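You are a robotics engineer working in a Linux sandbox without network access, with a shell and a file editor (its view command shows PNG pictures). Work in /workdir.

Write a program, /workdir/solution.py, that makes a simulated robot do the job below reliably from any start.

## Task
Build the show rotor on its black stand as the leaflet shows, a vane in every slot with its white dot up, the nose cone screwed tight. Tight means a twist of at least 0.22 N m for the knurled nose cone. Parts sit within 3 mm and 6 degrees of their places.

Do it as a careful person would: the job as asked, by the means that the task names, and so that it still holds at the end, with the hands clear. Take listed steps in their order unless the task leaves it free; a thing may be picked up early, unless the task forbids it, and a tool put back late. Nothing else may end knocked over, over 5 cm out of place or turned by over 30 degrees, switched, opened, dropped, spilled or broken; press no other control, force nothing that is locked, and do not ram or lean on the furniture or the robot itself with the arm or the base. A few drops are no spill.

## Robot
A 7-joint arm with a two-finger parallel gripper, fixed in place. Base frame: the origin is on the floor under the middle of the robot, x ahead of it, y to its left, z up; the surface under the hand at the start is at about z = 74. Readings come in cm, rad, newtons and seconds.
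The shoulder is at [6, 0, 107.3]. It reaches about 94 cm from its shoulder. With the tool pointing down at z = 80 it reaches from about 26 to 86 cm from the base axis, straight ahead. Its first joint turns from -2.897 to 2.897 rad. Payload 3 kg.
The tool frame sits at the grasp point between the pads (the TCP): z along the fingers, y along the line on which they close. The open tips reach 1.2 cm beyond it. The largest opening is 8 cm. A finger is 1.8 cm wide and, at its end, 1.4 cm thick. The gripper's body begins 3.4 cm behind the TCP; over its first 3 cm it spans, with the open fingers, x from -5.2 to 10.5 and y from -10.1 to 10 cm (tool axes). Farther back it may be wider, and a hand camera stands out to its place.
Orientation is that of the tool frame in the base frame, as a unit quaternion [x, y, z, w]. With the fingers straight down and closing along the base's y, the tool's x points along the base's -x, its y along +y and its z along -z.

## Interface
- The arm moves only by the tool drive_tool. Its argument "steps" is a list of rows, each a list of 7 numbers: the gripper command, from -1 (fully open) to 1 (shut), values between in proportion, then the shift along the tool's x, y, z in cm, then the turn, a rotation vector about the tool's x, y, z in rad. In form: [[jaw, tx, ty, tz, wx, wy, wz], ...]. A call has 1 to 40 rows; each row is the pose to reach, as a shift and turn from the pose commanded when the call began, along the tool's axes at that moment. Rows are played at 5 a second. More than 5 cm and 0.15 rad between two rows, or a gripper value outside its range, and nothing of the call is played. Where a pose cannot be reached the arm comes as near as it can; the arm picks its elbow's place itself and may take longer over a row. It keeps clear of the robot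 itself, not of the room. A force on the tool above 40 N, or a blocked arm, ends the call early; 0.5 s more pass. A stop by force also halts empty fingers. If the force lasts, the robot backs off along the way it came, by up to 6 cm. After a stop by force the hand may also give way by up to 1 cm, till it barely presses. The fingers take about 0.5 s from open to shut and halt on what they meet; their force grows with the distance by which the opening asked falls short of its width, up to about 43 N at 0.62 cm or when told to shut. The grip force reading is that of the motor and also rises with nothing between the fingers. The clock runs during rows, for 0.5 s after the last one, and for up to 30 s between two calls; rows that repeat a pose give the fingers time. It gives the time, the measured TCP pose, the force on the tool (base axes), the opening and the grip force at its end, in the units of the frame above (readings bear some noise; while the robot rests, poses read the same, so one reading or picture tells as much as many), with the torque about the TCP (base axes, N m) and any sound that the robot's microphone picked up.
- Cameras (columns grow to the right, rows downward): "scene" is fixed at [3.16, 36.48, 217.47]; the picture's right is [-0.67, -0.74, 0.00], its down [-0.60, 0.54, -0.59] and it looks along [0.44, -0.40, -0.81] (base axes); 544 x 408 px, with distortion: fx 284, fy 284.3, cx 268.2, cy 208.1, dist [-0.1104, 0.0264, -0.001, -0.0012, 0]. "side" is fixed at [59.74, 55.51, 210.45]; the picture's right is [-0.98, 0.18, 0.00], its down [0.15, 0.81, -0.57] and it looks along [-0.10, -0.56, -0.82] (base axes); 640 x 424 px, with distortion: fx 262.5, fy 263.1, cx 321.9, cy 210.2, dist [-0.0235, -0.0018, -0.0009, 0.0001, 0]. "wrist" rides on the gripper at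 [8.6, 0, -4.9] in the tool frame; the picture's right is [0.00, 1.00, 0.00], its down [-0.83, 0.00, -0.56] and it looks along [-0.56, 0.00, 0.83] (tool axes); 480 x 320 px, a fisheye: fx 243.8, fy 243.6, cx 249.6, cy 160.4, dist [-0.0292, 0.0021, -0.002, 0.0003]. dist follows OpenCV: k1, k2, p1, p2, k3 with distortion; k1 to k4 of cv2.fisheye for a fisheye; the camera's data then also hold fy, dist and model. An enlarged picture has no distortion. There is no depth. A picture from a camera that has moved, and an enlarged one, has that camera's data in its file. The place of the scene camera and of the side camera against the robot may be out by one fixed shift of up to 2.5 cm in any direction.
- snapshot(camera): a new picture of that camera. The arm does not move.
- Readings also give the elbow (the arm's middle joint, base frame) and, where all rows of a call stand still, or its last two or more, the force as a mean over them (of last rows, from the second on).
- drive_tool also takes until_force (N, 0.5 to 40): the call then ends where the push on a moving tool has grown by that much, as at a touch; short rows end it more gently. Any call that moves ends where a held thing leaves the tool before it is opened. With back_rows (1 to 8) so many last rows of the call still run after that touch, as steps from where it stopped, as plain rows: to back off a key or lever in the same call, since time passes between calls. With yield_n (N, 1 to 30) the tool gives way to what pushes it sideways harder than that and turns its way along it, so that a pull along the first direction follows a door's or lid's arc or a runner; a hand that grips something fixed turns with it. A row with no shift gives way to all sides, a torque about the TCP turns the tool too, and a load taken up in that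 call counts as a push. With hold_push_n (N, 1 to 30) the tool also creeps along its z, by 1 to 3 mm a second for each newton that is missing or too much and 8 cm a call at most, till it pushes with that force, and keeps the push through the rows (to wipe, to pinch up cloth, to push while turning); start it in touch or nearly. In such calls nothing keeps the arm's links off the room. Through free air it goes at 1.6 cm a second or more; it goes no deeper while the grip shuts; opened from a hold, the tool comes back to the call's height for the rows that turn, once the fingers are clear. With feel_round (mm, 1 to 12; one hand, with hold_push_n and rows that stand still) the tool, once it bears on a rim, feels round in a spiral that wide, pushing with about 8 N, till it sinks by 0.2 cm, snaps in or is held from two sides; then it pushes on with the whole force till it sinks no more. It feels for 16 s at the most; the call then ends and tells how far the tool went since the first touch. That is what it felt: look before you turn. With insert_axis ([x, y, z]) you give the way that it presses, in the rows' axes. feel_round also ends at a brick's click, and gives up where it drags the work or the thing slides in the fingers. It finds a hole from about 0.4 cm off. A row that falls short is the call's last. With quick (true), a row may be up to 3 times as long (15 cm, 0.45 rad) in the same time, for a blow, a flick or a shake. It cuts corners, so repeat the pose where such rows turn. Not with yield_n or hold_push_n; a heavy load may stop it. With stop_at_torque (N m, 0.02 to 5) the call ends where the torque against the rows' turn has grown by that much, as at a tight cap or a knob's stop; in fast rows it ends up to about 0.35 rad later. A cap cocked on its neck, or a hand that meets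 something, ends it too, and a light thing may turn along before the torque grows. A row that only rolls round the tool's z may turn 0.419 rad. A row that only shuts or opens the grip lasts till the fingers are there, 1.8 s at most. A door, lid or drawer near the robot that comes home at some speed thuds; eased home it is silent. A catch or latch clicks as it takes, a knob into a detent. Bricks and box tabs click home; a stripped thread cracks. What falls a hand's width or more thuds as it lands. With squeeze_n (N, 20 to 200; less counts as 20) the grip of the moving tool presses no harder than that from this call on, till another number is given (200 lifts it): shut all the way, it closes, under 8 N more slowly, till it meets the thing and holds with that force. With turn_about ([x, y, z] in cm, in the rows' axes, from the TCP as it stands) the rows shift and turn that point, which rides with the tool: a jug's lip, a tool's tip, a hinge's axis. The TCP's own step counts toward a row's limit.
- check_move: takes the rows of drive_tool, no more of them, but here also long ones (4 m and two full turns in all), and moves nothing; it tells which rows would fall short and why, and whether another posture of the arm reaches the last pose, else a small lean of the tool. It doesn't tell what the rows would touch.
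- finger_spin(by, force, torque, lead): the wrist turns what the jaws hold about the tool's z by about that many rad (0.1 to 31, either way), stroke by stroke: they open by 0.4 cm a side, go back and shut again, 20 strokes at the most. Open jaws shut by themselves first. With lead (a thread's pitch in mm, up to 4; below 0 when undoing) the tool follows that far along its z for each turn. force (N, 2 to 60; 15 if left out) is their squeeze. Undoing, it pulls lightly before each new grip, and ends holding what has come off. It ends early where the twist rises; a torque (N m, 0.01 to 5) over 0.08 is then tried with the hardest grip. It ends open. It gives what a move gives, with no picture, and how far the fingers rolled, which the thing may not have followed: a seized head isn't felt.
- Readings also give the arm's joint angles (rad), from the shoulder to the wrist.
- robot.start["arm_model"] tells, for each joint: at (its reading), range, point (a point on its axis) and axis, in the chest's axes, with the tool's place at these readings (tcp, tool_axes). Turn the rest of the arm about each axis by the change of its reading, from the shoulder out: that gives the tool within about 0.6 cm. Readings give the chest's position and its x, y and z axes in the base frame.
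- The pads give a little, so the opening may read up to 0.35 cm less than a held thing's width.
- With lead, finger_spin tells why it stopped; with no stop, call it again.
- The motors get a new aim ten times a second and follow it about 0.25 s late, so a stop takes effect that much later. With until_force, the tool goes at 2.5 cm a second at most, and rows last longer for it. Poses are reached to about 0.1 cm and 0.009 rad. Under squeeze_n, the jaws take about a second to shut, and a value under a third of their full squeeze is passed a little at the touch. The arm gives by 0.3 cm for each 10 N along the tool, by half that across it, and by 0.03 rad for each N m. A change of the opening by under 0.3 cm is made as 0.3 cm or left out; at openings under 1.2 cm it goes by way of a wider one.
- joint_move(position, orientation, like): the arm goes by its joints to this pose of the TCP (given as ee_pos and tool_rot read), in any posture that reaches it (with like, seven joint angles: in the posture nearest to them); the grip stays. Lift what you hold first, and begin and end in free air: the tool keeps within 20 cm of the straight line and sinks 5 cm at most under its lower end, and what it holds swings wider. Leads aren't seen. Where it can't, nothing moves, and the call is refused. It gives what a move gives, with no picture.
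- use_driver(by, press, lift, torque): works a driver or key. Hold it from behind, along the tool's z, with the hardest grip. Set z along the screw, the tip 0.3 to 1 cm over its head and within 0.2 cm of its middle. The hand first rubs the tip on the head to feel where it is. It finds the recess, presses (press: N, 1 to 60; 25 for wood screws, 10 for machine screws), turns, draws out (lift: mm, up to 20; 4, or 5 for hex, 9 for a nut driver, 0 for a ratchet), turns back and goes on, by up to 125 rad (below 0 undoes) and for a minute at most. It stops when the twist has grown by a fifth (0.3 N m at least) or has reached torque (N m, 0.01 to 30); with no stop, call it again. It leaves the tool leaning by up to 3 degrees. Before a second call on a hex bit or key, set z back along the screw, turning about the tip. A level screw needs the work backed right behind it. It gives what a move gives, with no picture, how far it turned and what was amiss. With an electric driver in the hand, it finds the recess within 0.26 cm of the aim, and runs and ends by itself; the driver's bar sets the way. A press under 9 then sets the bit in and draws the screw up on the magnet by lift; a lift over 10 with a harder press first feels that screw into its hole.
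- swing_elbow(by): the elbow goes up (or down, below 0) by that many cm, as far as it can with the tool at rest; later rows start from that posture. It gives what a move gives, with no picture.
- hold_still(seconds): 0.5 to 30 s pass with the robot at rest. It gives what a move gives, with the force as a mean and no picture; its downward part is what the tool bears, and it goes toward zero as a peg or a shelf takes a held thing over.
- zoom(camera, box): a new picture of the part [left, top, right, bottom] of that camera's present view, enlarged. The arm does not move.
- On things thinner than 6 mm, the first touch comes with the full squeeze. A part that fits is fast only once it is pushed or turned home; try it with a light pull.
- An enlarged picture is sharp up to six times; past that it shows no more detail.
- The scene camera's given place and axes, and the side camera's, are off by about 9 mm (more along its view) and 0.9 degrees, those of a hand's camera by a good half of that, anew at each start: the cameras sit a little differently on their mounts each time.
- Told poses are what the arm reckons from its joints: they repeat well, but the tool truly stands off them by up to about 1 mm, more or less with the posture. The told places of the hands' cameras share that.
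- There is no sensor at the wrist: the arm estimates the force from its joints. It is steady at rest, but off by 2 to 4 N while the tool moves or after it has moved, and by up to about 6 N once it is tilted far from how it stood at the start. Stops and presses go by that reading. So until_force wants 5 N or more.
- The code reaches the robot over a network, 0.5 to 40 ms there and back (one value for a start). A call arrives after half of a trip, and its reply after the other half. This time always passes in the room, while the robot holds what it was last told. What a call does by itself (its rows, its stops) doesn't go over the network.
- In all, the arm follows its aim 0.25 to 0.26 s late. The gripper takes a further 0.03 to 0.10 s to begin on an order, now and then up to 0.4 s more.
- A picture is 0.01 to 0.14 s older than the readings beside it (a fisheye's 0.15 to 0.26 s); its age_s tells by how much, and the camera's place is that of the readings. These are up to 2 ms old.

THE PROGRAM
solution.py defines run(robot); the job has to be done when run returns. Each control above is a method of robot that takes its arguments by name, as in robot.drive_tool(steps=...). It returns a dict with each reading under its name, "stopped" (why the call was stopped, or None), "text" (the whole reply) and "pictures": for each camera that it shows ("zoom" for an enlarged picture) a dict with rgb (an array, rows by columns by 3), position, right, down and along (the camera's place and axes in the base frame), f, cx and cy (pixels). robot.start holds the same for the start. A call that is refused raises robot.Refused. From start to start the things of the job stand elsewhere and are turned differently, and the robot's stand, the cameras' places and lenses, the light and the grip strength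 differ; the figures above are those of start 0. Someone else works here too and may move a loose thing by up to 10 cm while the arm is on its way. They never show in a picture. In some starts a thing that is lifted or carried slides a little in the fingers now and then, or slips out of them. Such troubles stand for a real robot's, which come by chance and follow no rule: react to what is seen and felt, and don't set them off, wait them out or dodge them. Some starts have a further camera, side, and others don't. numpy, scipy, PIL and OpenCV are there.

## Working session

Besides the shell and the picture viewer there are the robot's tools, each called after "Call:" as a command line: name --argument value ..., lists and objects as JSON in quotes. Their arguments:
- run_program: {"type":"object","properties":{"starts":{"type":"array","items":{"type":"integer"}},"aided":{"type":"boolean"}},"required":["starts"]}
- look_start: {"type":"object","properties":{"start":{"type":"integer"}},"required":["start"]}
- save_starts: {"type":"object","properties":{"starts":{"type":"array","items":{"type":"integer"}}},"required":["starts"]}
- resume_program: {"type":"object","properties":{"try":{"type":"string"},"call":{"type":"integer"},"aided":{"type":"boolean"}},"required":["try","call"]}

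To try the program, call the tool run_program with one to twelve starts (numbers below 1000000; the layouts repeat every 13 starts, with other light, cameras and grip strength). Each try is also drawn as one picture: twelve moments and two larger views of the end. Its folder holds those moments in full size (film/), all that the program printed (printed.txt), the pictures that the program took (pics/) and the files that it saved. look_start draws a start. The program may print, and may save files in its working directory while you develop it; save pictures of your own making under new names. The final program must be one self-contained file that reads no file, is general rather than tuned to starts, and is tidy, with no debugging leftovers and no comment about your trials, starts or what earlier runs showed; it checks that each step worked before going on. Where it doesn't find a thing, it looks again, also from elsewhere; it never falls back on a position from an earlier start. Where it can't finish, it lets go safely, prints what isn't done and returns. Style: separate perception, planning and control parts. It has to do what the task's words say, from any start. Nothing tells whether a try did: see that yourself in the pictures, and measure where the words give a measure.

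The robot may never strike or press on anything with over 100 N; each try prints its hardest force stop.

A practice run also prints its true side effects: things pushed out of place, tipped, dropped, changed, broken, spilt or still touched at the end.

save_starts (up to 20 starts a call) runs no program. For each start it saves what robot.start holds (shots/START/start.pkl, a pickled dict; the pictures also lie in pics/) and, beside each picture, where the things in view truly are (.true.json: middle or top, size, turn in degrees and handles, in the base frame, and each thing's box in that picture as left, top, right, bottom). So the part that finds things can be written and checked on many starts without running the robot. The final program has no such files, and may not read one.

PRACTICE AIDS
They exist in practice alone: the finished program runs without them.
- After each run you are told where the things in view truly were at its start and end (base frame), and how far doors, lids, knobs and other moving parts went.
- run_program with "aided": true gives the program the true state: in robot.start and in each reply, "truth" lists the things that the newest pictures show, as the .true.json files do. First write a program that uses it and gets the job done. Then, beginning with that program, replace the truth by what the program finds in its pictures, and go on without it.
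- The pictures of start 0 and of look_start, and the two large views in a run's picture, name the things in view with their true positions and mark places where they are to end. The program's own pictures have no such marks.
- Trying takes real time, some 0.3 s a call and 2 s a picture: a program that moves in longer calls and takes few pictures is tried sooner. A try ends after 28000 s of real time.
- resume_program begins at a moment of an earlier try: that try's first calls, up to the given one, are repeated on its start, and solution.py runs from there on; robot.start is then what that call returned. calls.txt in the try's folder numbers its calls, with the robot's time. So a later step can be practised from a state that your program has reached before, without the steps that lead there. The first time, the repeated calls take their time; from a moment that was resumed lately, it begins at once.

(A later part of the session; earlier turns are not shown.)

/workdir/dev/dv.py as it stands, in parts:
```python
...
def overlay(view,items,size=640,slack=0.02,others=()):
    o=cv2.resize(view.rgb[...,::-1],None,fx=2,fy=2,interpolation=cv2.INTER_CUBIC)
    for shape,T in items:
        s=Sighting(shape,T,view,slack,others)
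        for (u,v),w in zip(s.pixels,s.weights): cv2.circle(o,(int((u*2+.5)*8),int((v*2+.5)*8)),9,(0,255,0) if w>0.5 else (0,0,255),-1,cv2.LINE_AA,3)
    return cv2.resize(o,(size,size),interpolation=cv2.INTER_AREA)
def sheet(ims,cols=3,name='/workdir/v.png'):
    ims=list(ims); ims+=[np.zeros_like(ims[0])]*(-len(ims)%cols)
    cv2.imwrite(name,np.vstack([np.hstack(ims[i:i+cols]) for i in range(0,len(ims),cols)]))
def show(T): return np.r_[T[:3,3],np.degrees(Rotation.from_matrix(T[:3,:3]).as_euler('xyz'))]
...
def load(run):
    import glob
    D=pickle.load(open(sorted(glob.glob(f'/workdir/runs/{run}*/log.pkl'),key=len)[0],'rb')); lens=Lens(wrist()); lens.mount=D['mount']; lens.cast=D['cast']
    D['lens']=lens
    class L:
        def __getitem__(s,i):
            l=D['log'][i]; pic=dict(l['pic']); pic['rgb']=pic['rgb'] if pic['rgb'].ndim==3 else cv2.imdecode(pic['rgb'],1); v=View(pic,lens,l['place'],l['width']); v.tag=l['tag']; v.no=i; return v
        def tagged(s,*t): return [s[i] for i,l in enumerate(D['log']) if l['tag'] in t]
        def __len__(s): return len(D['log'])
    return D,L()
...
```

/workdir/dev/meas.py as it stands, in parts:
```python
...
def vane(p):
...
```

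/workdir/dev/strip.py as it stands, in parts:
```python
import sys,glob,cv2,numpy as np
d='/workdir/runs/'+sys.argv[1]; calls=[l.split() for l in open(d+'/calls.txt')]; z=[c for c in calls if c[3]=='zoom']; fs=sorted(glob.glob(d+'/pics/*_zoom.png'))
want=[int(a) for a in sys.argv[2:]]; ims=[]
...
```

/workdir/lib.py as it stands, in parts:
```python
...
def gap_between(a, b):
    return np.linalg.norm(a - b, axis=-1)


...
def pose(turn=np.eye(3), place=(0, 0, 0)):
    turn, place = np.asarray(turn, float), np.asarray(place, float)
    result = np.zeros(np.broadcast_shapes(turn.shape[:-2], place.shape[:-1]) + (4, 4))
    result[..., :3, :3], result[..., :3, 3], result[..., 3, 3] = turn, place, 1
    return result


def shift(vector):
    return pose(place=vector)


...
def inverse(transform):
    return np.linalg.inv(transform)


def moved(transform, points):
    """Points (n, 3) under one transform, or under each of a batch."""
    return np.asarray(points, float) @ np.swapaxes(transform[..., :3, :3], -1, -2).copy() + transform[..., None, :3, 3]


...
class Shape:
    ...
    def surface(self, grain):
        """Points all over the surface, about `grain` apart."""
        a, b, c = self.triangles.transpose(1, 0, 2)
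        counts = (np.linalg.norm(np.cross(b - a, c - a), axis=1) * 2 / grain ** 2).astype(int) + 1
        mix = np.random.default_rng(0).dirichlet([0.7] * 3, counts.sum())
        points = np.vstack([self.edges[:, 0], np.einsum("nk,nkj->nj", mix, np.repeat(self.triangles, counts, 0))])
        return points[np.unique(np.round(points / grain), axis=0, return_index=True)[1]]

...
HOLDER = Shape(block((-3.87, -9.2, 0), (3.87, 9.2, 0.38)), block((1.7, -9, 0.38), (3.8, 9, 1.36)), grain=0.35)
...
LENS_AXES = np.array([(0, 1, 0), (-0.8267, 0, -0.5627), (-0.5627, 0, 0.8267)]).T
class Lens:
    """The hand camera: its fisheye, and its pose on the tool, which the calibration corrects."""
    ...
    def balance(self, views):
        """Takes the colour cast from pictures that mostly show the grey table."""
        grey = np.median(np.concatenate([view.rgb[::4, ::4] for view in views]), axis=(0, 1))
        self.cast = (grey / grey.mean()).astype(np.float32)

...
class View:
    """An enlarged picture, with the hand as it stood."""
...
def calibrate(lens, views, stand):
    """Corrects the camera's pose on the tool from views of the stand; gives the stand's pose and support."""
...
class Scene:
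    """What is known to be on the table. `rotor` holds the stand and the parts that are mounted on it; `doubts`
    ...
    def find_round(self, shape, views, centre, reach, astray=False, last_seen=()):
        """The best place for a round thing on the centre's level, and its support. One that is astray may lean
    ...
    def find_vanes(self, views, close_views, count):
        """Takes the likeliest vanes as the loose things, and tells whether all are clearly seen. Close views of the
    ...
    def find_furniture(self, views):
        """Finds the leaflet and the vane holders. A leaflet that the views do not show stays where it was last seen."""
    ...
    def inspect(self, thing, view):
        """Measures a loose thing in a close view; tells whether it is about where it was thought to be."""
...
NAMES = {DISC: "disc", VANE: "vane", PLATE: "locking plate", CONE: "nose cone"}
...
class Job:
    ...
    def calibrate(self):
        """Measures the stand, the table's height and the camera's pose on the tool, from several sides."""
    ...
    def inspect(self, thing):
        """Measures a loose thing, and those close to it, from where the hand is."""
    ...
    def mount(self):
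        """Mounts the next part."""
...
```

View /workdir/v.png

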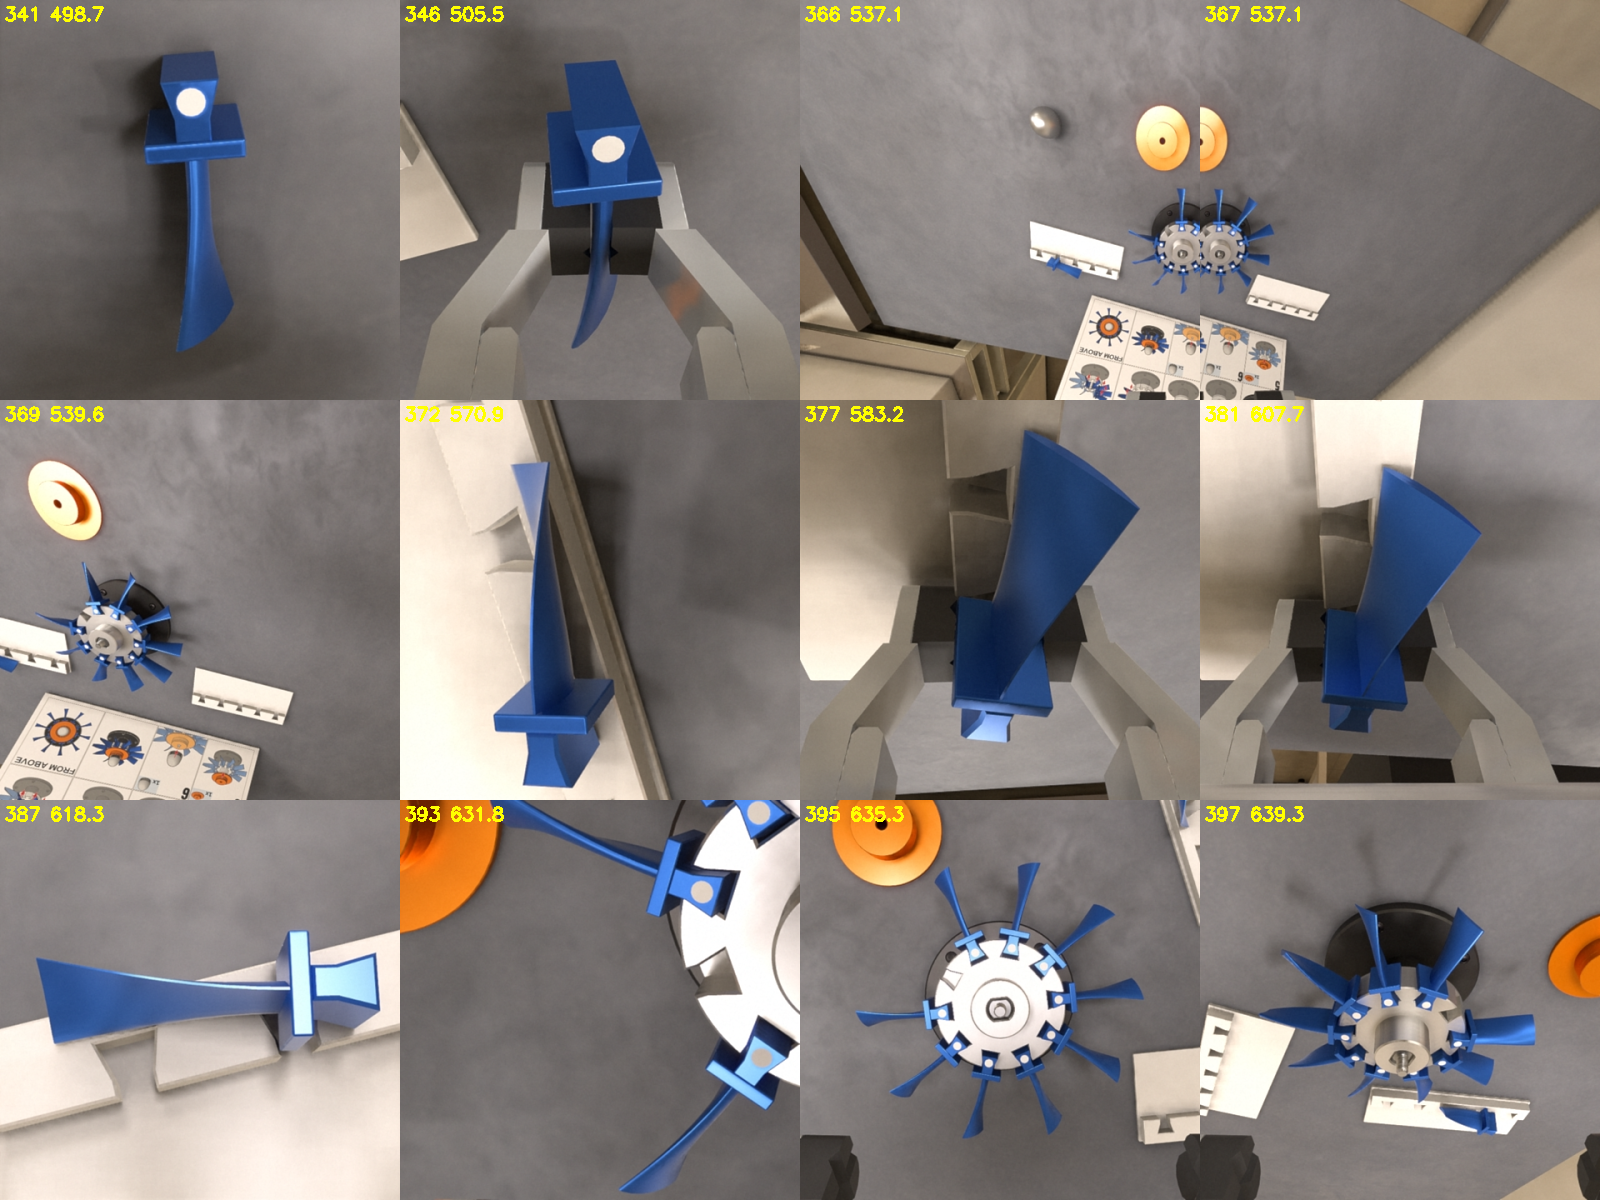

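```bash
cd /workdir; sed -n 1,330p src/p5_planning.py
```

```text
# ======================================================================================================
# Planning
# ======================================================================================================

ORDER = [DISC] + [VANE] * SLOTS + [PLATE, CONE]
OPEN = 8.0                                               # the jaws' largest opening
STRETCHED_ELBOW = 0.55                                   # the fourth joint is kept above this
ELBOW_SWINGS = (0, 0.45, -0.45, 0.85, -0.85)             # the angles that are tried for the third joint
HOVER = 7.0                                              # how far from a grasp the hand stops to look
CLEAR = {DISC: 6.0, VANE: 2.15, PLATE: 3.2, CONE: 1.15}  # the height over its seat at which a part is lined up
HUB_FOOT = {DISC: DISC_TOP, PLATE: 0.37, CONE: 0}        # the height at which a part's hub begins
DETOUR = 4.0                                             # the cost of having to set a part down on the way
UNDERSIDE = 4.4                                          # the free height under the rotor
SKIM = 0.4                                               # how far a thing is raised to be drawn out from there


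class Kinematics:
    """The arm's geometry from the start readings; every method works on batches of postures."""

    def __init__(self, start):
        model = start["arm_model"]
        chest = pose(np.array(start["chest axes"]).T, start["chest position"])
        self.zero = np.array(model["at"])
        self.low, self.high = np.array(model["range"]).T
        self.points = moved(chest, model["point"])
        self.axes = unit(np.array(model["axis"]) @ chest[:3, :3].T)
        self.tool = chest @ pose(np.array(model["tool_axes"]).T, model["tcp"])
        self.shoulder = self.points[0]

    def forward(self, q):
        """Tool poses, and the points and axes of the joints."""
        total = np.tile(np.eye(4), (len(q), 1, 1))
        points, axes = np.empty((2, len(q), 7, 3))
        for j in range(7):
            points[:, j] = total[:, :3, :3] @ self.points[j] + total[:, :3, 3]
            axes[:, j] = total[:, :3, :3] @ self.axes[j]
            turn = rotation(np.outer(q[:, j] - self.zero[j], self.axes[j]))
            total = total @ pose(turn, self.points[j] - turn @ self.points[j])
        return total @ self.tool, points, axes

    def solve(self, goals, q, rounds=25):
        """Postures for tool poses, found from q with the elbow swung as it is there, and which reach their pose."""
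        q = np.array(np.broadcast_to(q, (len(goals), 7)))
        todo, reached = np.arange(len(q)), np.zeros(len(q), bool)
        for _ in range(rounds):
            tool, points, axes = self.forward(q[todo])
            error = difference(goals[todo], tool) / [30, 30, 30, 1, 1, 1]
            jacobian = np.concatenate([np.cross(axes, tool[:, None, :3, 3] - points) / 30, axes], axis=2)
            jacobian[:, 2] = 0
            gram = jacobian.transpose(0, 2, 1) @ jacobian + 1e-3 * np.eye(6)
            step = (jacobian @ np.linalg.solve(gram, error[..., None]))[..., 0]
            q[todo] += step / np.maximum(1, np.abs(step).max(axis=1, keepdims=True) / 0.4)
            q[:, 3] = np.maximum(q[:, 3], STRETCHED_ELBOW)
            reached[todo] = np.abs(error).max(axis=1) < 1e-3
            todo = np.flatnonzero(~reached)
            if not len(todo):
                break
        return q, reached

    def leeway(self, q):
        return np.minimum(q - self.low, self.high - q).min(axis=-1)

    def follow(self, goals, q):
        """Postures for tool poses close to that of q, and whether the arm gets to all of them."""
        postures, reached = self.solve(np.asarray(goals), q)
        return postures, reached.all() and self.leeway(postures).min() > 0.04 and np.abs(postures - q).max() < 1.3

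    def trace(self, goals, q):
        """As `follow`, for tool poses that the arm goes through one after the other."""
        postures, reached = [q], True
        for goal in goals:
            (posture,), reached = self.follow([goal], postures[-1])
            postures.append(posture)
            if not reached:
                break
        return np.array(postures[1:]), reached

    def raised(self, q, height):
        """The postures changed so that the tool is at least about this high, as far as the joints allow."""
        tools = self.forward(q)[0]
        rise = height - tools[:, 2, 3]
        higher = self.solve(shift(np.outer(rise, Z)) @ tools, q)[0]
        return np.where(rise[:, None] > 1, np.clip(higher, self.low + 0.08, self.high - 0.08), q)

    def postures(self, tools):
        """Elbow-up postures for tool poses, and how awkward each is (infinite where out of reach)."""
        index, swing = spread(np.arange(len(tools)), ELBOW_SWINGS)
        bearing = heading(tools[index, :3, 3] - self.shoulder)
        q = np.tile([0, 0.4, 0, 1.9, 0, 0.6, 0], (len(index), 1))
        q[:, 0], q[:, 2], q[:, 6] = bearing - swing, swing, np.pi + bearing - heading(tools[index, :3, 0])
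        q, reached = self.solve(tools[index], q)
        q[:, 6] = (q[:, 6] - self.low[6]) % (2 * np.pi) + self.low[6]
        leeway = self.leeway(q)
        strain = np.maximum(0, [0.35 - leeway, 0.9 - q[:, 3], 0.25 - np.abs(q[:, 5])]).sum(axis=0)
        cost = 0.4 * np.abs(swing) + 2 * strain
        cost = np.where(reached & (leeway > 0.12) & (np.abs(q[:, 4]) < 1.7), cost, np.inf).reshape(len(tools), -1)
        return q.reshape(len(tools), -1, 7)[np.arange(len(tools)), cost.argmin(axis=1)], cost.min(axis=1)


def lowest(tools, boxes):
    """For each tool pose, the height of the lowest corner of some boxes that ride with the tool."""
    return tools[:, 2, 3] + (boxes * tools[:, None, None, 2, :3]).min(axis=2).sum(axis=2).min(axis=1)


class Space:
    """The room that the hand has among some things, above the table."""

    def __init__(self, things, table):
        points = np.vstack([moved(thing.pose, thing.shape.surface(0.8 if thing.shape is LEAFLET else 0.25))
                            for thing in things] + [np.zeros((1, 3))])
        self.table, self.points = table, np.ascontiguousarray(points[np.argsort(points[:, 2])].T, np.float32)
        self.tall = cKDTree(np.vstack([points[points[:, 2] > table + 11], np.zeros(3)]))

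    def room(self, tools, boxes, most=2.0):
        """The least distance, up to `most`, between things or table and boxes that ride with the tool."""
        def gaps(points, low, high):
            return np.maximum(low[:, None] - points, points - high[:, None]).max(axis=0)

        boxes, least = boxes.astype(np.float32), most
        tools = np.asarray(tools, np.float32)
        for tool, low in zip(tools, lowest(tools, boxes)):
            near = tool[:3, :3].T @ (self.points[:, np.searchsorted(self.points[2], low - most):] - tool[:3, 3:])
            near = near.compress(gaps(near, boxes.min(axis=(0, 1)), boxes.max(axis=(0, 1))) < most, axis=1)
            least = min(least, 2.5 * (low - self.table), *(gaps(near, *box).min(initial=most) for box in boxes))
        return float(least)

    def forearm_clear(self, points):
        """Whether the forearm stays off the table and the tall things, for the joints' points of some postures."""
        forearm = np.linspace(points[:, 3], points[:, 5], 6)
        return min(self.tall.query(forearm)[0].min(), forearm[..., 2].min() - self.table) > 8


def padded_hand(width, load=None):
    """The hand's boxes, those of its body with a margin, and one round the points of what it holds."""
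    boxes = hand_boxes(width)
    boxes[2 * len(FINGER_BOXES):] += [[-0.25], [0.25]]
    return boxes if load is None else np.concatenate([boxes, [[load.min(axis=0), load.max(axis=0)]]])


def released(width):
    """The opening at which the jaws are clear of what they held."""
    return float(np.clip(width + 1.2, 1.7, OPEN))


def viewpoint(lens, target, distance, yaw, pitch, aside=0.0):
    """The tool pose that shows the target at this distance, `aside` rad to the right of the picture's middle."""
    tool = fingers_down(yaw, pitch)
    return shift(target - point_of(tool @ lens.mount, distance * unit((np.tan(aside), 0, 1)))) @ tool


def plan_route(kinematics, space, start, goal, boxes):
    """The postures to swing through from one posture to another: up, across as low as is free, and down."""
    def room(first, last):
        tools, points, _ = kinematics.forward(np.linspace(first, last, 4 + int(10 * np.abs(last - first).max())))
        return space.room(tools, boxes) if space.forearm_clear(points) else -np.inf

    ends = np.array([start, goal])
    allowed = [min(0.3, space.room([tool], boxes) - 0.15) for tool in kinematics.forward(ends)[0]]
    for needed in (1.2, 0.4):
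        for height in space.table + np.array([0, 13, 17, 23, 32, 42]):
            first, last = kinematics.raised(ends, height)
            if room(first, last) > needed and room(start, first) > allowed[0] and room(last, goal) > allowed[1]:
                legs = 1 + int(np.abs(last - first)[:2].max() / 1.2)
                stops = np.vstack([start, np.linspace(first, last, legs + 1), goal])
                return stops[1:][np.abs(np.diff(stops, axis=0)).max(axis=1) > 1e-3]
    return None


@dataclass
class Plan:
    """A pose for the tool, the pose from which it comes with the arm's posture there, and the jaws' opening; for
    a grasp also how far the thing has to go sideways before it is lifted, for a release the hand's way back and
    how the thing will come to rest."""
    tool: np.ndarray
    hover: np.ndarray
    joints: np.ndarray
    width: float
    cost: float
    aside: tuple = (0, 0, 0)
    way_back: tuple = ()
    outcome: np.ndarray = None


def cheapest(kinematics, hovers, costs, assess):
    """The best plan among some whose hover poses are given. `assess(index, joints)` gives one of the plans with
    its further cost, or None; it is only asked about those that are in reach and can still win."""
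    best = None
    for chunk in np.array_split(np.argsort(costs, kind="stable"), 1 + len(costs) // 60):
        if best and costs[chunk[0]] >= best.cost:
            break
        postures, awkward = kinematics.postures(hovers[chunk])
        for k in np.argsort(costs[chunk] + awkward):
            cost = costs[chunk[k]] + awkward[k]
            plan = assess(chunk[k], postures[k]) if cost < (best.cost if best else np.inf) else None
            if plan:
                plan.cost += cost
                best = plan if not best or plan.cost < best.cost else best
    return best


def tightness(room):
    """The cost of working with little room round the hand."""
    return np.interp(room, [0.12, 0.25, 0.5], [5, 1, 0]) if room > 0.12 else np.inf


def tip_drop(tools):
    """How far the fingertips reach below the tool's point when they are nearly shut."""
    return np.abs(tools[..., 2, :3]) @ (0.9, 1.6, 1.2)


def hub_grasps(thing, table):
    """Tool poses that take a round part across its hub; as for vane_grasps."""
    lean = lean_of(thing.pose)
    if thing.shape is CONE and lean > 0.8:
        return knurl_grasps(thing, table)
    if thing.shape is PLATE and lean > np.pi / 2:
        return cup_grasps(thing)
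    yaw, pitch = spread(np.radians(np.arange(0, 360, 15)), np.radians([0, 12, -12, 24, 35, 45]))
    tools = fingers_down(yaw, pitch)
    tools[:, 2, 3] = HUB_FOOT[thing.shape] + 0.25 + tip_drop(tools)
    frame = thing.pose if lean > 0.05 else shift(thing.pose[:3, 3])
    return frame @ tools, 4 * np.abs(pitch), np.zeros(len(tools), bool)


def knurl_grasps(cone, table):
    """Tool poses that take the cone where it lies on its side; those that lean far to its nose can stand it up."""
    side, skew, pitch = spread([0, np.pi], np.radians([0, 12, -12]), np.radians([50, 44, -25, 0, 24]))
    tools = shift(point_of(cone.pose, 0.9 * Z)) @ fingers_down(heading(cone.pose[:3, 2]) + side + skew, pitch)
    turns_up = np.where(side == 0, pitch < -0.4, pitch > 0.7) & (skew == 0)
    tools[:, 2, 3] = np.maximum(tools[:, 2, 3], table + 0.25 + tip_drop(tools))
    return tools, DETOUR * (2 - turns_up) + 5 * np.abs(skew) + np.abs(pitch - 0.87) / 3, np.zeros(len(tools), bool)


def cup_grasps(plate):
    """Tool poses that take an upturned plate, with one fingertip in its hollow and one at its rim; those with the
    camera low can turn it back."""
    yaw, side, pitch = spread(np.radians(np.arange(0, 360, 12)), [1, -1], np.radians([-34, -30, 0, 25, 40, 55]))
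    tips = np.column_stack([-0.45 * np.sign(pitch), 3.1 * side, np.full(len(yaw), 0.75)])
    tools = plate.pose @ spin(X, np.pi) @ shift(-0.15 * Z) @ fingers_down(yaw, pitch) @ shift(-tips)
    return tools, np.where(pitch < 0, DETOUR + 4 * (pitch + 0.6), 2 * DETOUR + pitch), np.zeros(len(tools), bool)


def vane_grasps(vane, table):
    """Tool poses that take a vane by its blade, by its platform or lengthwise, their costs, and which of them
    are on the blade."""
    lean = lean_of(vane.pose)
    lying = 0.8 < lean < np.pi - 0.8
    rows = [(side, along, skew) for side in (np.pi, 0) for along in ((0.9,) if lying else (2.75, 4.0, 1.42))
            for skew in np.radians([0, 15, -15, 30, -30])]
    rows += [(side, VANE_LENGTH / 2, skew) for side in (np.pi / 2, -np.pi / 2) for skew in np.radians([0, 12, -12])]
    row, pitch, roll, raised = spread(np.arange(len(rows)), np.radians([12, 0, 24, 36, 48, -12, -24]),
                                      np.radians([0, 15, -15]), [0, 0.45])
    side, along, skew = np.array(rows)[row].T
    tools = fingers_down(heading(vane.pose[:3, 0]) + side + skew, pitch) @ spin(X, roll)
    places = moved(vane.pose, np.outer(along, X) + Z * VANE_HEIGHT / 2)
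    places[:, 2] = np.maximum(table, places[:, 2] - 1.2) + 0.25 + raised + tip_drop(tools)
    tools[:, :3, 3] = places
    lengthwise, on_blade = along == VANE_LENGTH / 2, (along == 2.75) | (along == 4.0)
    costs = 3 * np.abs(skew) * (1 + lengthwise) + 4 * np.abs(roll) + 2 * raised + 0.6 * (along == 4.0)
    if lean < 0.8:
        direct = on_blade & (side == np.pi) & (pitch >= 0) & (pitch < 0.5)
        return tools, costs + np.abs(pitch - 0.2) + 0.6 * (pitch == 0) + DETOUR * ~direct + 0.5 * lengthwise, on_blade
    from_dot_side = -tools[:, :3, 2] @ vane.pose[:3, 2] > 0.3 if lying else True
    turns_up = lengthwise & ((pitch > 0.8) | (pitch < -0.4)) & from_dot_side & (skew == 0) & (roll == 0)
    return tools, costs + DETOUR + (DETOUR + np.abs(pitch)) * ~turns_up, on_blade


def any_grasps(thing, table):
    """Tool poses that get some hold on a thing, however it lies; as for vane_grasps."""
    yaw, pitch, roll = spread(np.radians(np.arange(0, 360, 12)), np.radians([0, 15, -15, -28, 30, 45, 58]),
                              np.radians([0, 16, -16]))
    turns = fingers_down(yaw, pitch) @ spin(X, roll)
    skew = np.arcsin(np.abs(np.clip(turns[:, :3, 1] @ thing.pose[:3, 0 if thing.shape is VANE else 2], -1, 1)))
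    if thing.shape is VANE:
        holds = [((along, 0, VANE_HEIGHT / 2), skew, 0.8) for along in (0.6, 1.4, 2.75, 4.0, 5.6)]
        holds.append((VANE.middle, np.pi / 2 - skew, 0.3))
    else:
        holds = [(Z * (HUB_FOOT[thing.shape] + 1.2), skew, 0.2)] + [(1.7 * Z, 1 + skew, 2.6)] * (thing.shape is CONE)
    tools, costs = [], []
    for point, off, allowed in holds:
        for back in (0, 0.7):
            held = shift(point_of(thing.pose, point)) @ turns @ shift(-back * Z)
            held[:, 2, 3] = np.maximum(held[:, 2, 3], table + 0.2 + tip_drop(held))
            tools.append(held[off < allowed])
            costs.append((3 * DETOUR + 3 * off / allowed + np.abs(pitch) + 3 * np.abs(roll) + back)[off < allowed])
    return np.concatenate(tools), np.concatenate(costs), np.zeros(sum(map(len, costs)), bool)


def pinch(tool, thing, on_blade):
    """The tool centred on what lies between its fingers, and the width of that."""
    points = moved(inverse(tool), thing.cloud)
    if on_blade:
        along = tool[:3, :3].T @ thing.pose[:3, 0]
        root = points[(thing.shape.cloud[:, 0] < 1.61) & (points[:, 2] < 1.4), 0]
        slid = along * max(0, 1.12 + np.max(root * np.sign(along[0]), initial=-9)) / abs(along[0])
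        tool, points = tool @ shift(slid), points - slid
    across = points[np.all(np.abs(points[:, :2]) < (1.0, OPEN / 2), axis=1) & (points[:, 2] < 1.3), 1]
    if len(across) < 10:
        return tool, np.inf
    return tool @ shift(Y * (across.max() + across.min()) / 2), np.ptp(across)


def squared(shape, grip):
    """The pose in the tool frame that a part takes when the pads press it flat."""
    if shape is not VANE:
        return grip
    along = inverse(grip)[0, 3]
    faces = grip[:3, :3] @ rotation(X * blade_twist(along + 0.33) * (along > PLATFORM_END + 0.5))
    normal = grip[:3, 0] if abs(grip[1, 0]) > 0.7 else faces[:, 1 + np.abs(faces[1, 1:]).argmax()]
    turn = np.cross(normal * np.sign(normal[1]), Y)
    return pose(rotation(unit(turn) * np.arcsin(np.linalg.norm(turn)))) @ grip


def hold_depth(shape, grip):
    """How far a part reaches up between the fingers."""
    points = moved(grip, shape.cloud)
    return 1.2 - points[np.abs(points[:, 0]) < 0.9, 2].min(initial=1.2)


def fit_to_mount(shape, grip):
    """Whether a part that lies so in the fingers can be put in its place under the camera's eye."""
    tool = inverse(grip)
    pitch, roll = np.arcsin(np.clip(tool[2, :2], -1, 1))
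    if tool[2, 2] > -0.8 or pitch < -0.15:
        return False
    if shape is VANE:
        return tool[0, 0] < -0.8 and abs(roll) < 0.3 and 2.4 < tool[0, 3] < 4.8
    return shape is not CONE or (tool[2, 2] < -0.998 and np.linalg.norm(grip[:2, 3]) < 0.2)
```

```bash
cd /workdir; sed -n 1,112p src/p3_vision.py; grep -n "HOLDER" -B1 -A8 src/p2_shapes.py | head -60; cat runs/049_start76/pics/002_zoom.json
```

```text
# ======================================================================================================
# Perception: pictures of the hand camera, and fitting shapes to them
# ======================================================================================================

LENS_AXES = np.array([(0, 1, 0), (-0.8267, 0, -0.5627), (-0.5627, 0, 0.8267)]).T


class Lens:
    """The hand camera: its fisheye, and its pose on the tool, which the calibration corrects."""

    def __init__(self, picture):
        self.mount = pose(LENS_AXES, (8.6, 0, -4.87))
        self.focal, self.bend = picture["f"], picture["dist"][0]
        self.centre = np.array([picture["cx"], picture["cy"]])
        self.size = np.array(picture["rgb"].shape[1::-1])
        self.cast = np.ones(3, np.float32)

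    def balance(self, views):
        """Takes the colour cast from pictures that mostly show the grey table."""
        grey = np.median(np.concatenate([view.rgb[::4, ::4] for view in views]), axis=(0, 1))
        self.cast = (grey / grey.mean()).astype(np.float32)

    def pixel(self, tool, target):
        x, y, z = point_of(inverse(tool @ self.mount), target)
        angle = np.arctan2(np.hypot(x, y), z)
        return self.centre + self.focal * angle * (1 + self.bend * angle ** 2) * unit((x, y))

    def covers(self, tool, target):
        """Whether a point is well inside the fisheye picture, and not down where the hand fills it."""
        return np.all(np.abs(self.pixel(tool, target) / self.size - (0.5, 0.4)) < (0.42, 0.32))

    def box(self, tool, target, radius):
        """The part of the fisheye picture that shows a ball in the room."""
        distance = np.linalg.norm(target - point_of(tool, self.mount[:3, 3]))
        half = np.clip(self.focal * np.arctan(radius / distance), 34, 125)
        middle = np.clip(self.pixel(tool, target), half, self.size - half)
        return np.r_[middle - half, middle + half].astype(int).tolist()


class View:
    """An enlarged picture, with the hand as it stood."""

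    def __init__(self, picture, lens, place, width):
        axes = Rotation.from_matrix(np.column_stack([picture[k] for k in ("right", "down", "along")]) @ LENS_AXES.T)
        self.tool, self.lens, self.width = pose(axes.as_matrix(), place), lens, width
        self.rgb, self.focal = picture["rgb"], picture["f"]
        self.centre = np.array([picture["cx"], picture["cy"]])
        self.size = np.array(self.rgb.shape[1::-1])
        self._blurred, self._trends = {}, {}
        grain = np.median(np.linalg.norm(np.diff(self.blurred(1), axis=1), axis=2))
        self.faint = max(2.0, 2.5 * grain)

    @property
    def camera(self):
        return self.tool @ self.lens.mount

    @property
    def eye(self):
        return self.camera[:3, 3]

    def blurred(self, steps):
        if steps not in self._blurred:
            self._blurred[steps] = cv2.GaussianBlur(self.rgb.astype(np.float32), (0, 0), 0.7 * steps)
        return self._blurred[steps]

    def trend(self, blur):
        """The doubled normals of the picture's edges, smeared over `blur` pixels."""
        blur = int(np.clip(blur, 1, 20))
        if blur not in self._trends:
            dy, dx = np.gradient(self.blurred(1 + blur // 4), axis=(0, 1))
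            self._trends[blur] = cv2.GaussianBlur(doubled_normals(dx, dy, 2 * self.faint), (0, 0), blur)
        return self._trends[blur]

    def project(self, points):
        camera = self.camera
        seen = (points - camera[:3, 3]) @ camera[:3, :3]
        return self.centre + self.focal * seen[..., :2] / np.maximum(seen[..., 2:], 0.1)

    def project_many(self, poses, points):
        """The pixels of a shape's points at each of many poses, and their depths."""
        rows = (inverse(self.camera) @ poses)[:, :3].transpose(1, 0, 2).reshape(-1, 4).astype(np.float32)
        x, y, z = (rows @ np.vstack([points.T, np.ones(len(points))]).astype(np.float32)).reshape(3, len(poses), -1)
        scale = self.focal / np.maximum(z, 0.1)
        return np.stack([x * scale + float(self.centre[0]), y * scale + float(self.centre[1])], axis=2), z

    def pixel_size(self, point):
        return max((point - self.eye) @ self.camera[:3, 2], 1.0) / self.focal

    @cached_property
    def hand_depth(self):
        """For every fourth pixel, how far ahead of the camera the fingers or the gripper's body are."""
        pixels = np.stack(np.meshgrid(*(np.arange(2, size, 4) for size in self.size)), axis=2)
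        rays = np.dstack([(pixels - self.centre) / self.focal, np.ones(pixels.shape[:2])]) @ self.lens.mount[:3, :3].T
        depth = np.full(pixels.shape[:2], np.inf)
        for box in hand_boxes(self.width)[:2 * len(FINGER_BOXES) + 1]:
            steps = (box - self.lens.mount[:3, 3])[:, None, None] / (rays + 1e-9)
            enter, leave = steps.min(axis=0).max(axis=2), steps.max(axis=0).min(axis=2)
            depth = np.where((0 < enter) & (enter < leave), np.minimum(depth, enter), depth)
        return ndimage.minimum_filter(depth, 3)

    def shows(self, points):
        """Which points are in the picture and not behind the hand."""
        pixels, depth = self.project(points), (points - self.eye) @ self.camera[:3, 2]
        cells = (np.clip(pixels, 0, self.size - 4) / 4).astype(int)
        inside = np.all((pixels > 3) & (pixels < self.size - 4), axis=-1)
        return inside & (depth > 0.5) & (depth < self.hand_depth[cells[..., 1], cells[..., 0]])

    def nearest_edges(self, pixels, normals, spread_px):
        """How far along each normal the most likely edge lies, and how much it counts (0 to 1)."""
        stride = max(1, int(spread_px / 3))
        reach = int(2.5 * spread_px / stride) + 3
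        offsets = np.arange(-reach, reach + 1.0) * stride
180-KNURLED_CONE = Shape(CONE_BODY, *(lathe([(0.02, 0.15), (0.02, 1.1)], 3, at) for at in circle(2.07, 16)))
181:HOLDER = Shape(block((-3.87, -9.2, 0), (3.87, 9.2, 0.38)), block((1.7, -9, 0.38), (3.8, 9, 1.36)), grain=0.35)
182-LEAFLET = Shape([block((0, -21, 0), (19.4, 21, 0))[0], block((13.1, -21, 26.6), (13.3, 21, 0))[0]], grain=0.8)
183-
184-# The hand as boxes (low corner, high corner) in the tool frame. The finger is the one at positive y,
185-# measured from its pad; the gripper's body, a box beside it, camera, bracket and wrist follow.
186-FINGER_BOXES = np.array([[(-0.9, 0, -0.7), (0.9, 1.45, 1.2)],
187-                         [(-1.0, 0, -1.6), (1.0, 2.0, -0.7)],
188-                         [(-1.1, 0, -3.5), (1.1, 2.7, -1.6)]])
189-BODY_BOXES = np.array([[(-2.1, -10.1, -11), (2.1, 10.1, -3.4)],
{"position": [41.06, -4.13, 124.44], "right": [0.1118, 0.9937, -0.0007], "down": [0.7908, -0.0885, 0.6056], "along": [0.6017, -0.0683, -0.7958], "f": 307.2, "cx": 456.6, "cy": 375.7, "age_s": 0.16}
```

```bash
cd /workdir; sed -n 330,400p src/p5_planning.py; cd dev; cat > rp.py <<'EOF'
from dv import *
import glob,json
def replay(run):
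    d='/workdir/runs/'+run; calls=[l.split() for l in open(d+'/calls.txt')]; z=[int(c[0]) for c in calls if c[3]=='zoom']; fs=dict(zip(z,sorted(glob.glob(d+'/pics/*_zoom.png'))))
    j=json.load(open(d+'/pics/000_wrist.json')); j['rgb']=cv2.imread(d+'/pics/000_wrist.png'); lens=Lens(j); m0=lens.mount.copy()
    def V(n,width=8):
        p=json.load(open(fs[n][:-4]+'.json')); p['rgb']=cv2.imread(fs[n])[...,::-1].copy()
        R=Rotation.from_matrix(np.column_stack([p[k] for k in ('right','down','along')])@LENS_AXES.T).as_matrix()
        v=View(p,lens,np.array(p['position'])-R@m0[:3,3],width); v.no=n; return v
    return lens,V,z
EOF
cat > t71.py <<'EOF'
from rp import *
lens,V,z=replay('049_start76'); print(z[:16])
sc=Scene(); cal=[V(n) for n in z[6:12]]
lens.balance([V(n) for n in z[2:6]])
st,_=sc.find_round(STAND,[V(n) for n in z[:2]],np.array([57.5,16,74.]),10); st.pose,s=calibrate(lens,cal,st.pose); print(show(st.pose),s); sc.rotor=[st]; sc.table=st.pose[2,3]
pickle.dump((lens.mount,lens.cast,st.pose),open('/tmp/c76.pkl','wb'))
views=[V(n) for n in (364,366,367,369)]
sc.find_furniture(views)
for t in sc.furniture: print(NAMES[t.shape],show(t.pose),t.middle)
sc.find_vanes(views,(),1); vane=sc.loose[0]; v=V(372,3.5); print(sc.inspect(vane,v),show(vane.pose))
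h=min((t for t in sc.furniture if t.shape is HOLDER),key=lambda t:gap_between(t.middle,vane.middle))
w=V(377,1.8); print('tool at 377',show(w.tool)); tool=shift(-7*Z)@w.tool
P=moved(inverse(tool),moved(h.pose,HOLDER.surface(.1))); P=P[(np.abs(P[:,0])<.9)&(P[:,2]<1.8)]; print('holder in finger zone',P.min(0) if len(P) else None,P.max(0) if len(P) else None)
P=moved(inverse(tool),vane.cloud); P=P[(np.abs(P[:,0])<.9)&(P[:,2]<1.2)]; print('vane in finger zone',P.min(0),P.max(0))
sheet([overlay(v,[(VANE,vane.pose),(HOLDER,h.pose)],500),overlay(w,[(VANE,shift(7*Z)@vane.pose),(HOLDER,shift(7*Z)@h.pose)],500),overlay(w,[(HOLDER,h.pose)],500)])
EOF
time python3 t71.py
```

```text
def seats_on(rotor):
    """The poses in which the next part may sit on the parts that are mounted."""
    shape = ORDER[len(rotor) - 1]
    if shape is DISC:
        return rotor[0].pose @ shift(FLANGE_TOP * Z) @ spin(Z, np.array([0, np.pi]))
    if shape is VANE:
        first = shift((SLOT_RADIUS + 0.035, 0, SLOT_FLOOR))
        slots = rotor[1].pose @ spin(Z, 2 * np.pi * np.arange(SLOTS) / SLOTS) @ first
        return np.array([slot for slot in slots if all(apart(slot, vane.pose)[0] > 1 for vane in rotor[2:])][:1])
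    height = SLOT_FLOOR + VANE_HEIGHT + PLATE_TOP * (shape is CONE)
    return rotor[1].pose @ shift(height * Z) @ spin(Z, np.radians(np.arange(0, 360, 15)))


def finished(rotor):
    """The rotor as it will be."""
    rotor = list(rotor)
    for shape in ORDER[len(rotor) - 1:]:
        rotor.append(Thing(shape, seats_on(rotor)[0]))
    return rotor


def plan_seat(kinematics, space, shape, grip, seats, width):
    """The best of the tool poses that put a held part on one of its seats."""
    tools, boxes = seats @ inverse(grip), padded_hand(released(width))
    hovers, inward = shift((CLEAR[shape] + 2.5) * Z) @ tools, heading(kinematics.shoulder - seats[0, :3, 3])

    def assess(k, joints):
        cost = tightness(space.room([tools[k], shift(2 * Z) @ tools[k]], boxes, 0.5))
        if np.isfinite(cost) and kinematics.follow(tools[[k]], joints)[1]:
            return Plan(tools[k], hovers[k], joints, width, cost)
        return None

    return cheapest(kinematics, hovers, 0.1 * (1 - np.cos(heading(tools[:, :3, 0]) - inward)), assess)


def ways_out(space, thing):
    """The level shifts, the shortest first, that bring a thing to where it can be lifted straight up."""
    roof, cloud = cKDTree(space.points[:2, space.points[2] > space.table + UNDERSIDE].T), thing.cloud[::3]

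    def touches(tree, points, gap):
        return np.isfinite(tree.query(points[:, :tree.m], distance_upper_bound=gap)[0]).any()

    if thing.middle[2] > space.table + UNDERSIDE or not touches(roof, cloud, 0.25):
        return [np.zeros(3)]
    solid, ways = cKDTree(space.points.T), []
    for direction in ring(circle(1, 24), 0):
        for way in np.outer(np.arange(1, 14), direction):
            if touches(solid, cloud + SKIM * Z + way, 0.15):
                break
            if not touches(roof, cloud + way, 0.5):
                ways.append(way)
                break
    return sorted(ways, key=np.linalg.norm)


def plan_grasp(kinematics, space, thing, seats=None, tried=(), like=None, grasps=None):
    """The best way to take a thing; one that lets it go straight to one of the seats costs less than DETOUR.
    Tool poses like those tried before are shunned, and those turned like a given one preferred."""
    tools, costs, on_blade = (grasps or (vane_grasps if thing.shape is VANE else hub_grasps))(thing, space.table)
    itself, inward, exits = Space([thing], -np.inf), heading(kinematics.shoulder - thing.middle), ways_out(space, thing)
    bias = 0.1 * (1 - np.cos(heading(tools[:, :3, 0]) - inward)) + (0 if like is None else apart(tools, like)[1] > 0.45)
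    bias += sum(3.0 * (np.array(apart(tools, tool)).T < (1.0, 0.3)).all(axis=1) for tool in tried)

    def gets_out(tool, span, aside):
        shifts = np.vstack([SKIM * Z + np.outer([0.3, 0.6, 1], aside), aside + np.outer([1.5, 3, 5, HOVER], Z)])
        return space.room(shift(shifts[3 * (not aside.any()):]) @ tool, padded_hand(span), 0.2) > 0.1

    def assess(k, joints):
        tool, span = pinch(tools[k], thing, on_blade[k])
        way = tool @ shift(np.outer([0, -1.5, -3.5, -HOVER], Z))
[2, 3, 5, 7, 8, 10, 12, 14, 16, 18, 20, 22, 25, 26, 31, 33]
[57.607 15.903 73.923  0.022  0.095 90.499] 0.7521492814922455
leaflet [79.362 20.797 73.926  0.009  0.014 -4.265] [89.038 20.074 87.224]
holder [67.304 35.706 73.952 -0.035  0.01   0.031] [67.304 35.706 74.632]
holder [67.39  -4.224 73.932  0.042  0.012  0.027] [67.39  -4.224 74.612]
True [ 69.6    -9.288  76.928 176.725   2.794  77.813]
tool at 377 [ 69.929  -8.132  82.95  179.977   0.136  80.827]
holder in finger zone [-0.9   -6.635  0.658] [0.9   1.489 1.8  ]
vane in finger zone [-0.9   -1.055 -0.976] [0.884 1.039 1.2  ]
real	0m28.531s
user	0m22.288s
sys	0m5.057s
```

View /workdir/v.png

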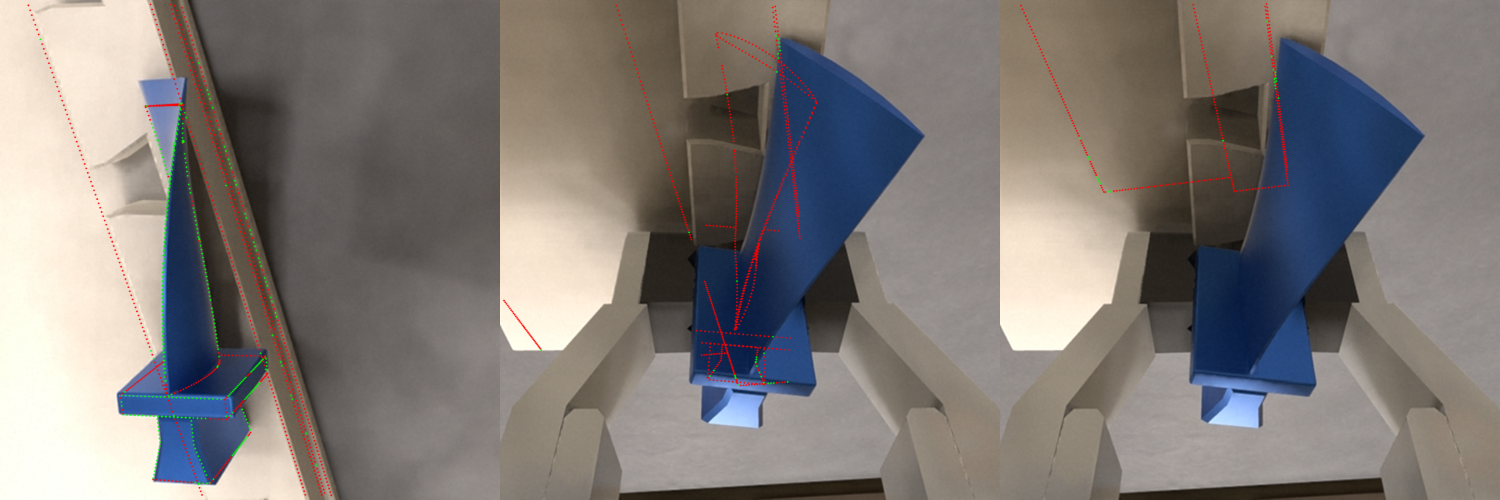

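```bash
cd /workdir; sed -n 398,425p src/p5_planning.py; sed -n 189,201p src/p2_shapes.py; cat dev/t50.py; ls dev | tr '\n' ' '
```

```text
    def assess(k, joints):
        tool, span = pinch(tools[k], thing, on_blade[k])
        way = tool @ shift(np.outer([0, -1.5, -3.5, -HOVER], Z))
        options = []
        for width in np.clip([span + 1.3, span + 0.7], 1.5, OPEN) if span < OPEN - 0.6 else ():
            fits_in = space.room(way[:1], padded_hand(width), 0.2) > 0.12
            if fits_in and itself.room(way[:1], hand_boxes(width), 0.1) > 0.08:
                options.append((tightness(space.room(way, padded_hand(width), 0.5)) + 0.3 * len(options), width))
        cost, width = min(options, default=(np.inf, 0))
        aside = None if np.isinf(cost) else next((aside for aside in exits if gets_out(tool, span, aside)), None)
        if aside is None:
            return None
        postures, reached = kinematics.follow([way[-1], tool, shift(aside) @ tool], joints)
        if not reached or not space.forearm_clear(kinematics.forward(postures)[1]):
            return None
        grip = squared(thing.shape, inverse(tool) @ thing.pose)
        if seats is not None and costs[k] < DETOUR and not (
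                fit_to_mount(thing.shape, grip) and plan_seat(kinematics, space, thing.shape, grip, seats, span)):
            cost += DETOUR
        return Plan(tool, way[-1], postures[0], width, cost, tuple(aside))

    return cheapest(kinematics, tools @ shift(-HOVER * Z), costs + bias, assess) if exits else None


def at_ease(plan, thing):
    """Whether a grasp is there, and hardly costlier than it has to be for a thing that lies so."""
    return plan is not None and plan.cost < DETOUR * ((thing.shape is VANE) + (lean_of(thing.pose) > 0.8)) + 1.5

BODY_BOXES = np.array([[(-2.1, -10.1, -11), (2.1, 10.1, -3.4)],
                       [(-5.2, -1.6, -9), (-2, 1.6, -4.4)],
                       [(7.7, -1.4, -9), (11.3, 1.4, -4.8)],
                       [(2, -1.4, -11), (8.5, 1.4, -6.8)],
                       [(-4.6, -9.2, -16), (4.6, 4.6, -11)],
                       [(-6, -6, -30), (6, 6, -16)]])


def hand_boxes(width):
    finger = FINGER_BOXES + Y * width / 2
    return np.concatenate([finger, -finger[:, ::-1] * [1, 1, 0] + finger * Z, BODY_BOXES])


"""finding flipped plates"""
from dv import *
for run in sys.argv[1:]:
    D,L=load(run)
    cases=D['truth'] if 'truth' in D else [(dict(centre=[63.6,27,75],tilt=180),3,9,13,13)]
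    for t,n0,n1,n2,n3 in cases:
        sc=scene_at(D,n0); close=[L[k] for k in range(n0,n1)]; wide=[L[k] for k in range(n1,n2)]; c=np.array(t['centre']); sc.loose=[]; ctr=sc.on_table(sc.stand.middle)
        def rep(nm,f):
            t0=time.time(); th,s=f(); print('  ',nm,'%.2f'%s,th and 'err %.1f lean %.0f'%(np.linalg.norm(th.middle-c),np.degrees(lean_of(th.pose))),'%.0fs'%(time.time()-t0),flush=True); return th
        print(run,c,t['tilt'],len(close),len(wide))
        up=rep('plain',lambda:sc.find_round(PLATE,wide,ctr,55)); rep('rotor',lambda:sc.find_at_rotor(PLATE,close)); th=rep('astray',lambda:sc.find_round(PLATE,wide,ctr,55,True))
        for k in range(n2,n3):
            for g in (up,th):
                x=Thing(PLATE,g.pose); rep('inspect',lambda:(lambda r:(Thing(PLATE,r[0]),r[1]))(sc.measure_round(x,L[k],sc.near(x,8))))
base.py cal0.npy depths.py dots.py dv.py ed.py f.sh fake.py geo.py hooks.py kin.py lg.sh meas.py mkleaf.py mkres.py mkres2.py mont.py pv.py rp.py sol_011.py strip.py t1.py t10.py t11.py t12.py t13.py t14.py t15.py t16.py t17.py t18.py t19.py t2.py t20.py t21.py t22.py t23.py t24.py t25.py t26.py t27.py t28.py t3.py t30.py t31.py t32.py t33.py t34.py t35.py t36.py t37.py t38.py t39.py t4.py t40.py t41.py t42.py t43.py t44.py t45.py t46.py t47.py t48.py t49.py t5.py t50.py t51.py t52.py t53.py t54.py t55.py t56.py t57.py t58.py t59.py t6.py t60.py t61.py t62.py t63.py t64.py t65.py t66.py t67.py t68.py t69.py t7.py t70.py t71.py t8.py t9.py tail_collect.py tail_e1.py tail_e2.py tail_survey.py vanepar.pkl x_drop.py x_lab.py x_plate.py x_round.py x_stress.py x_stress2.py x_tight.py 
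```

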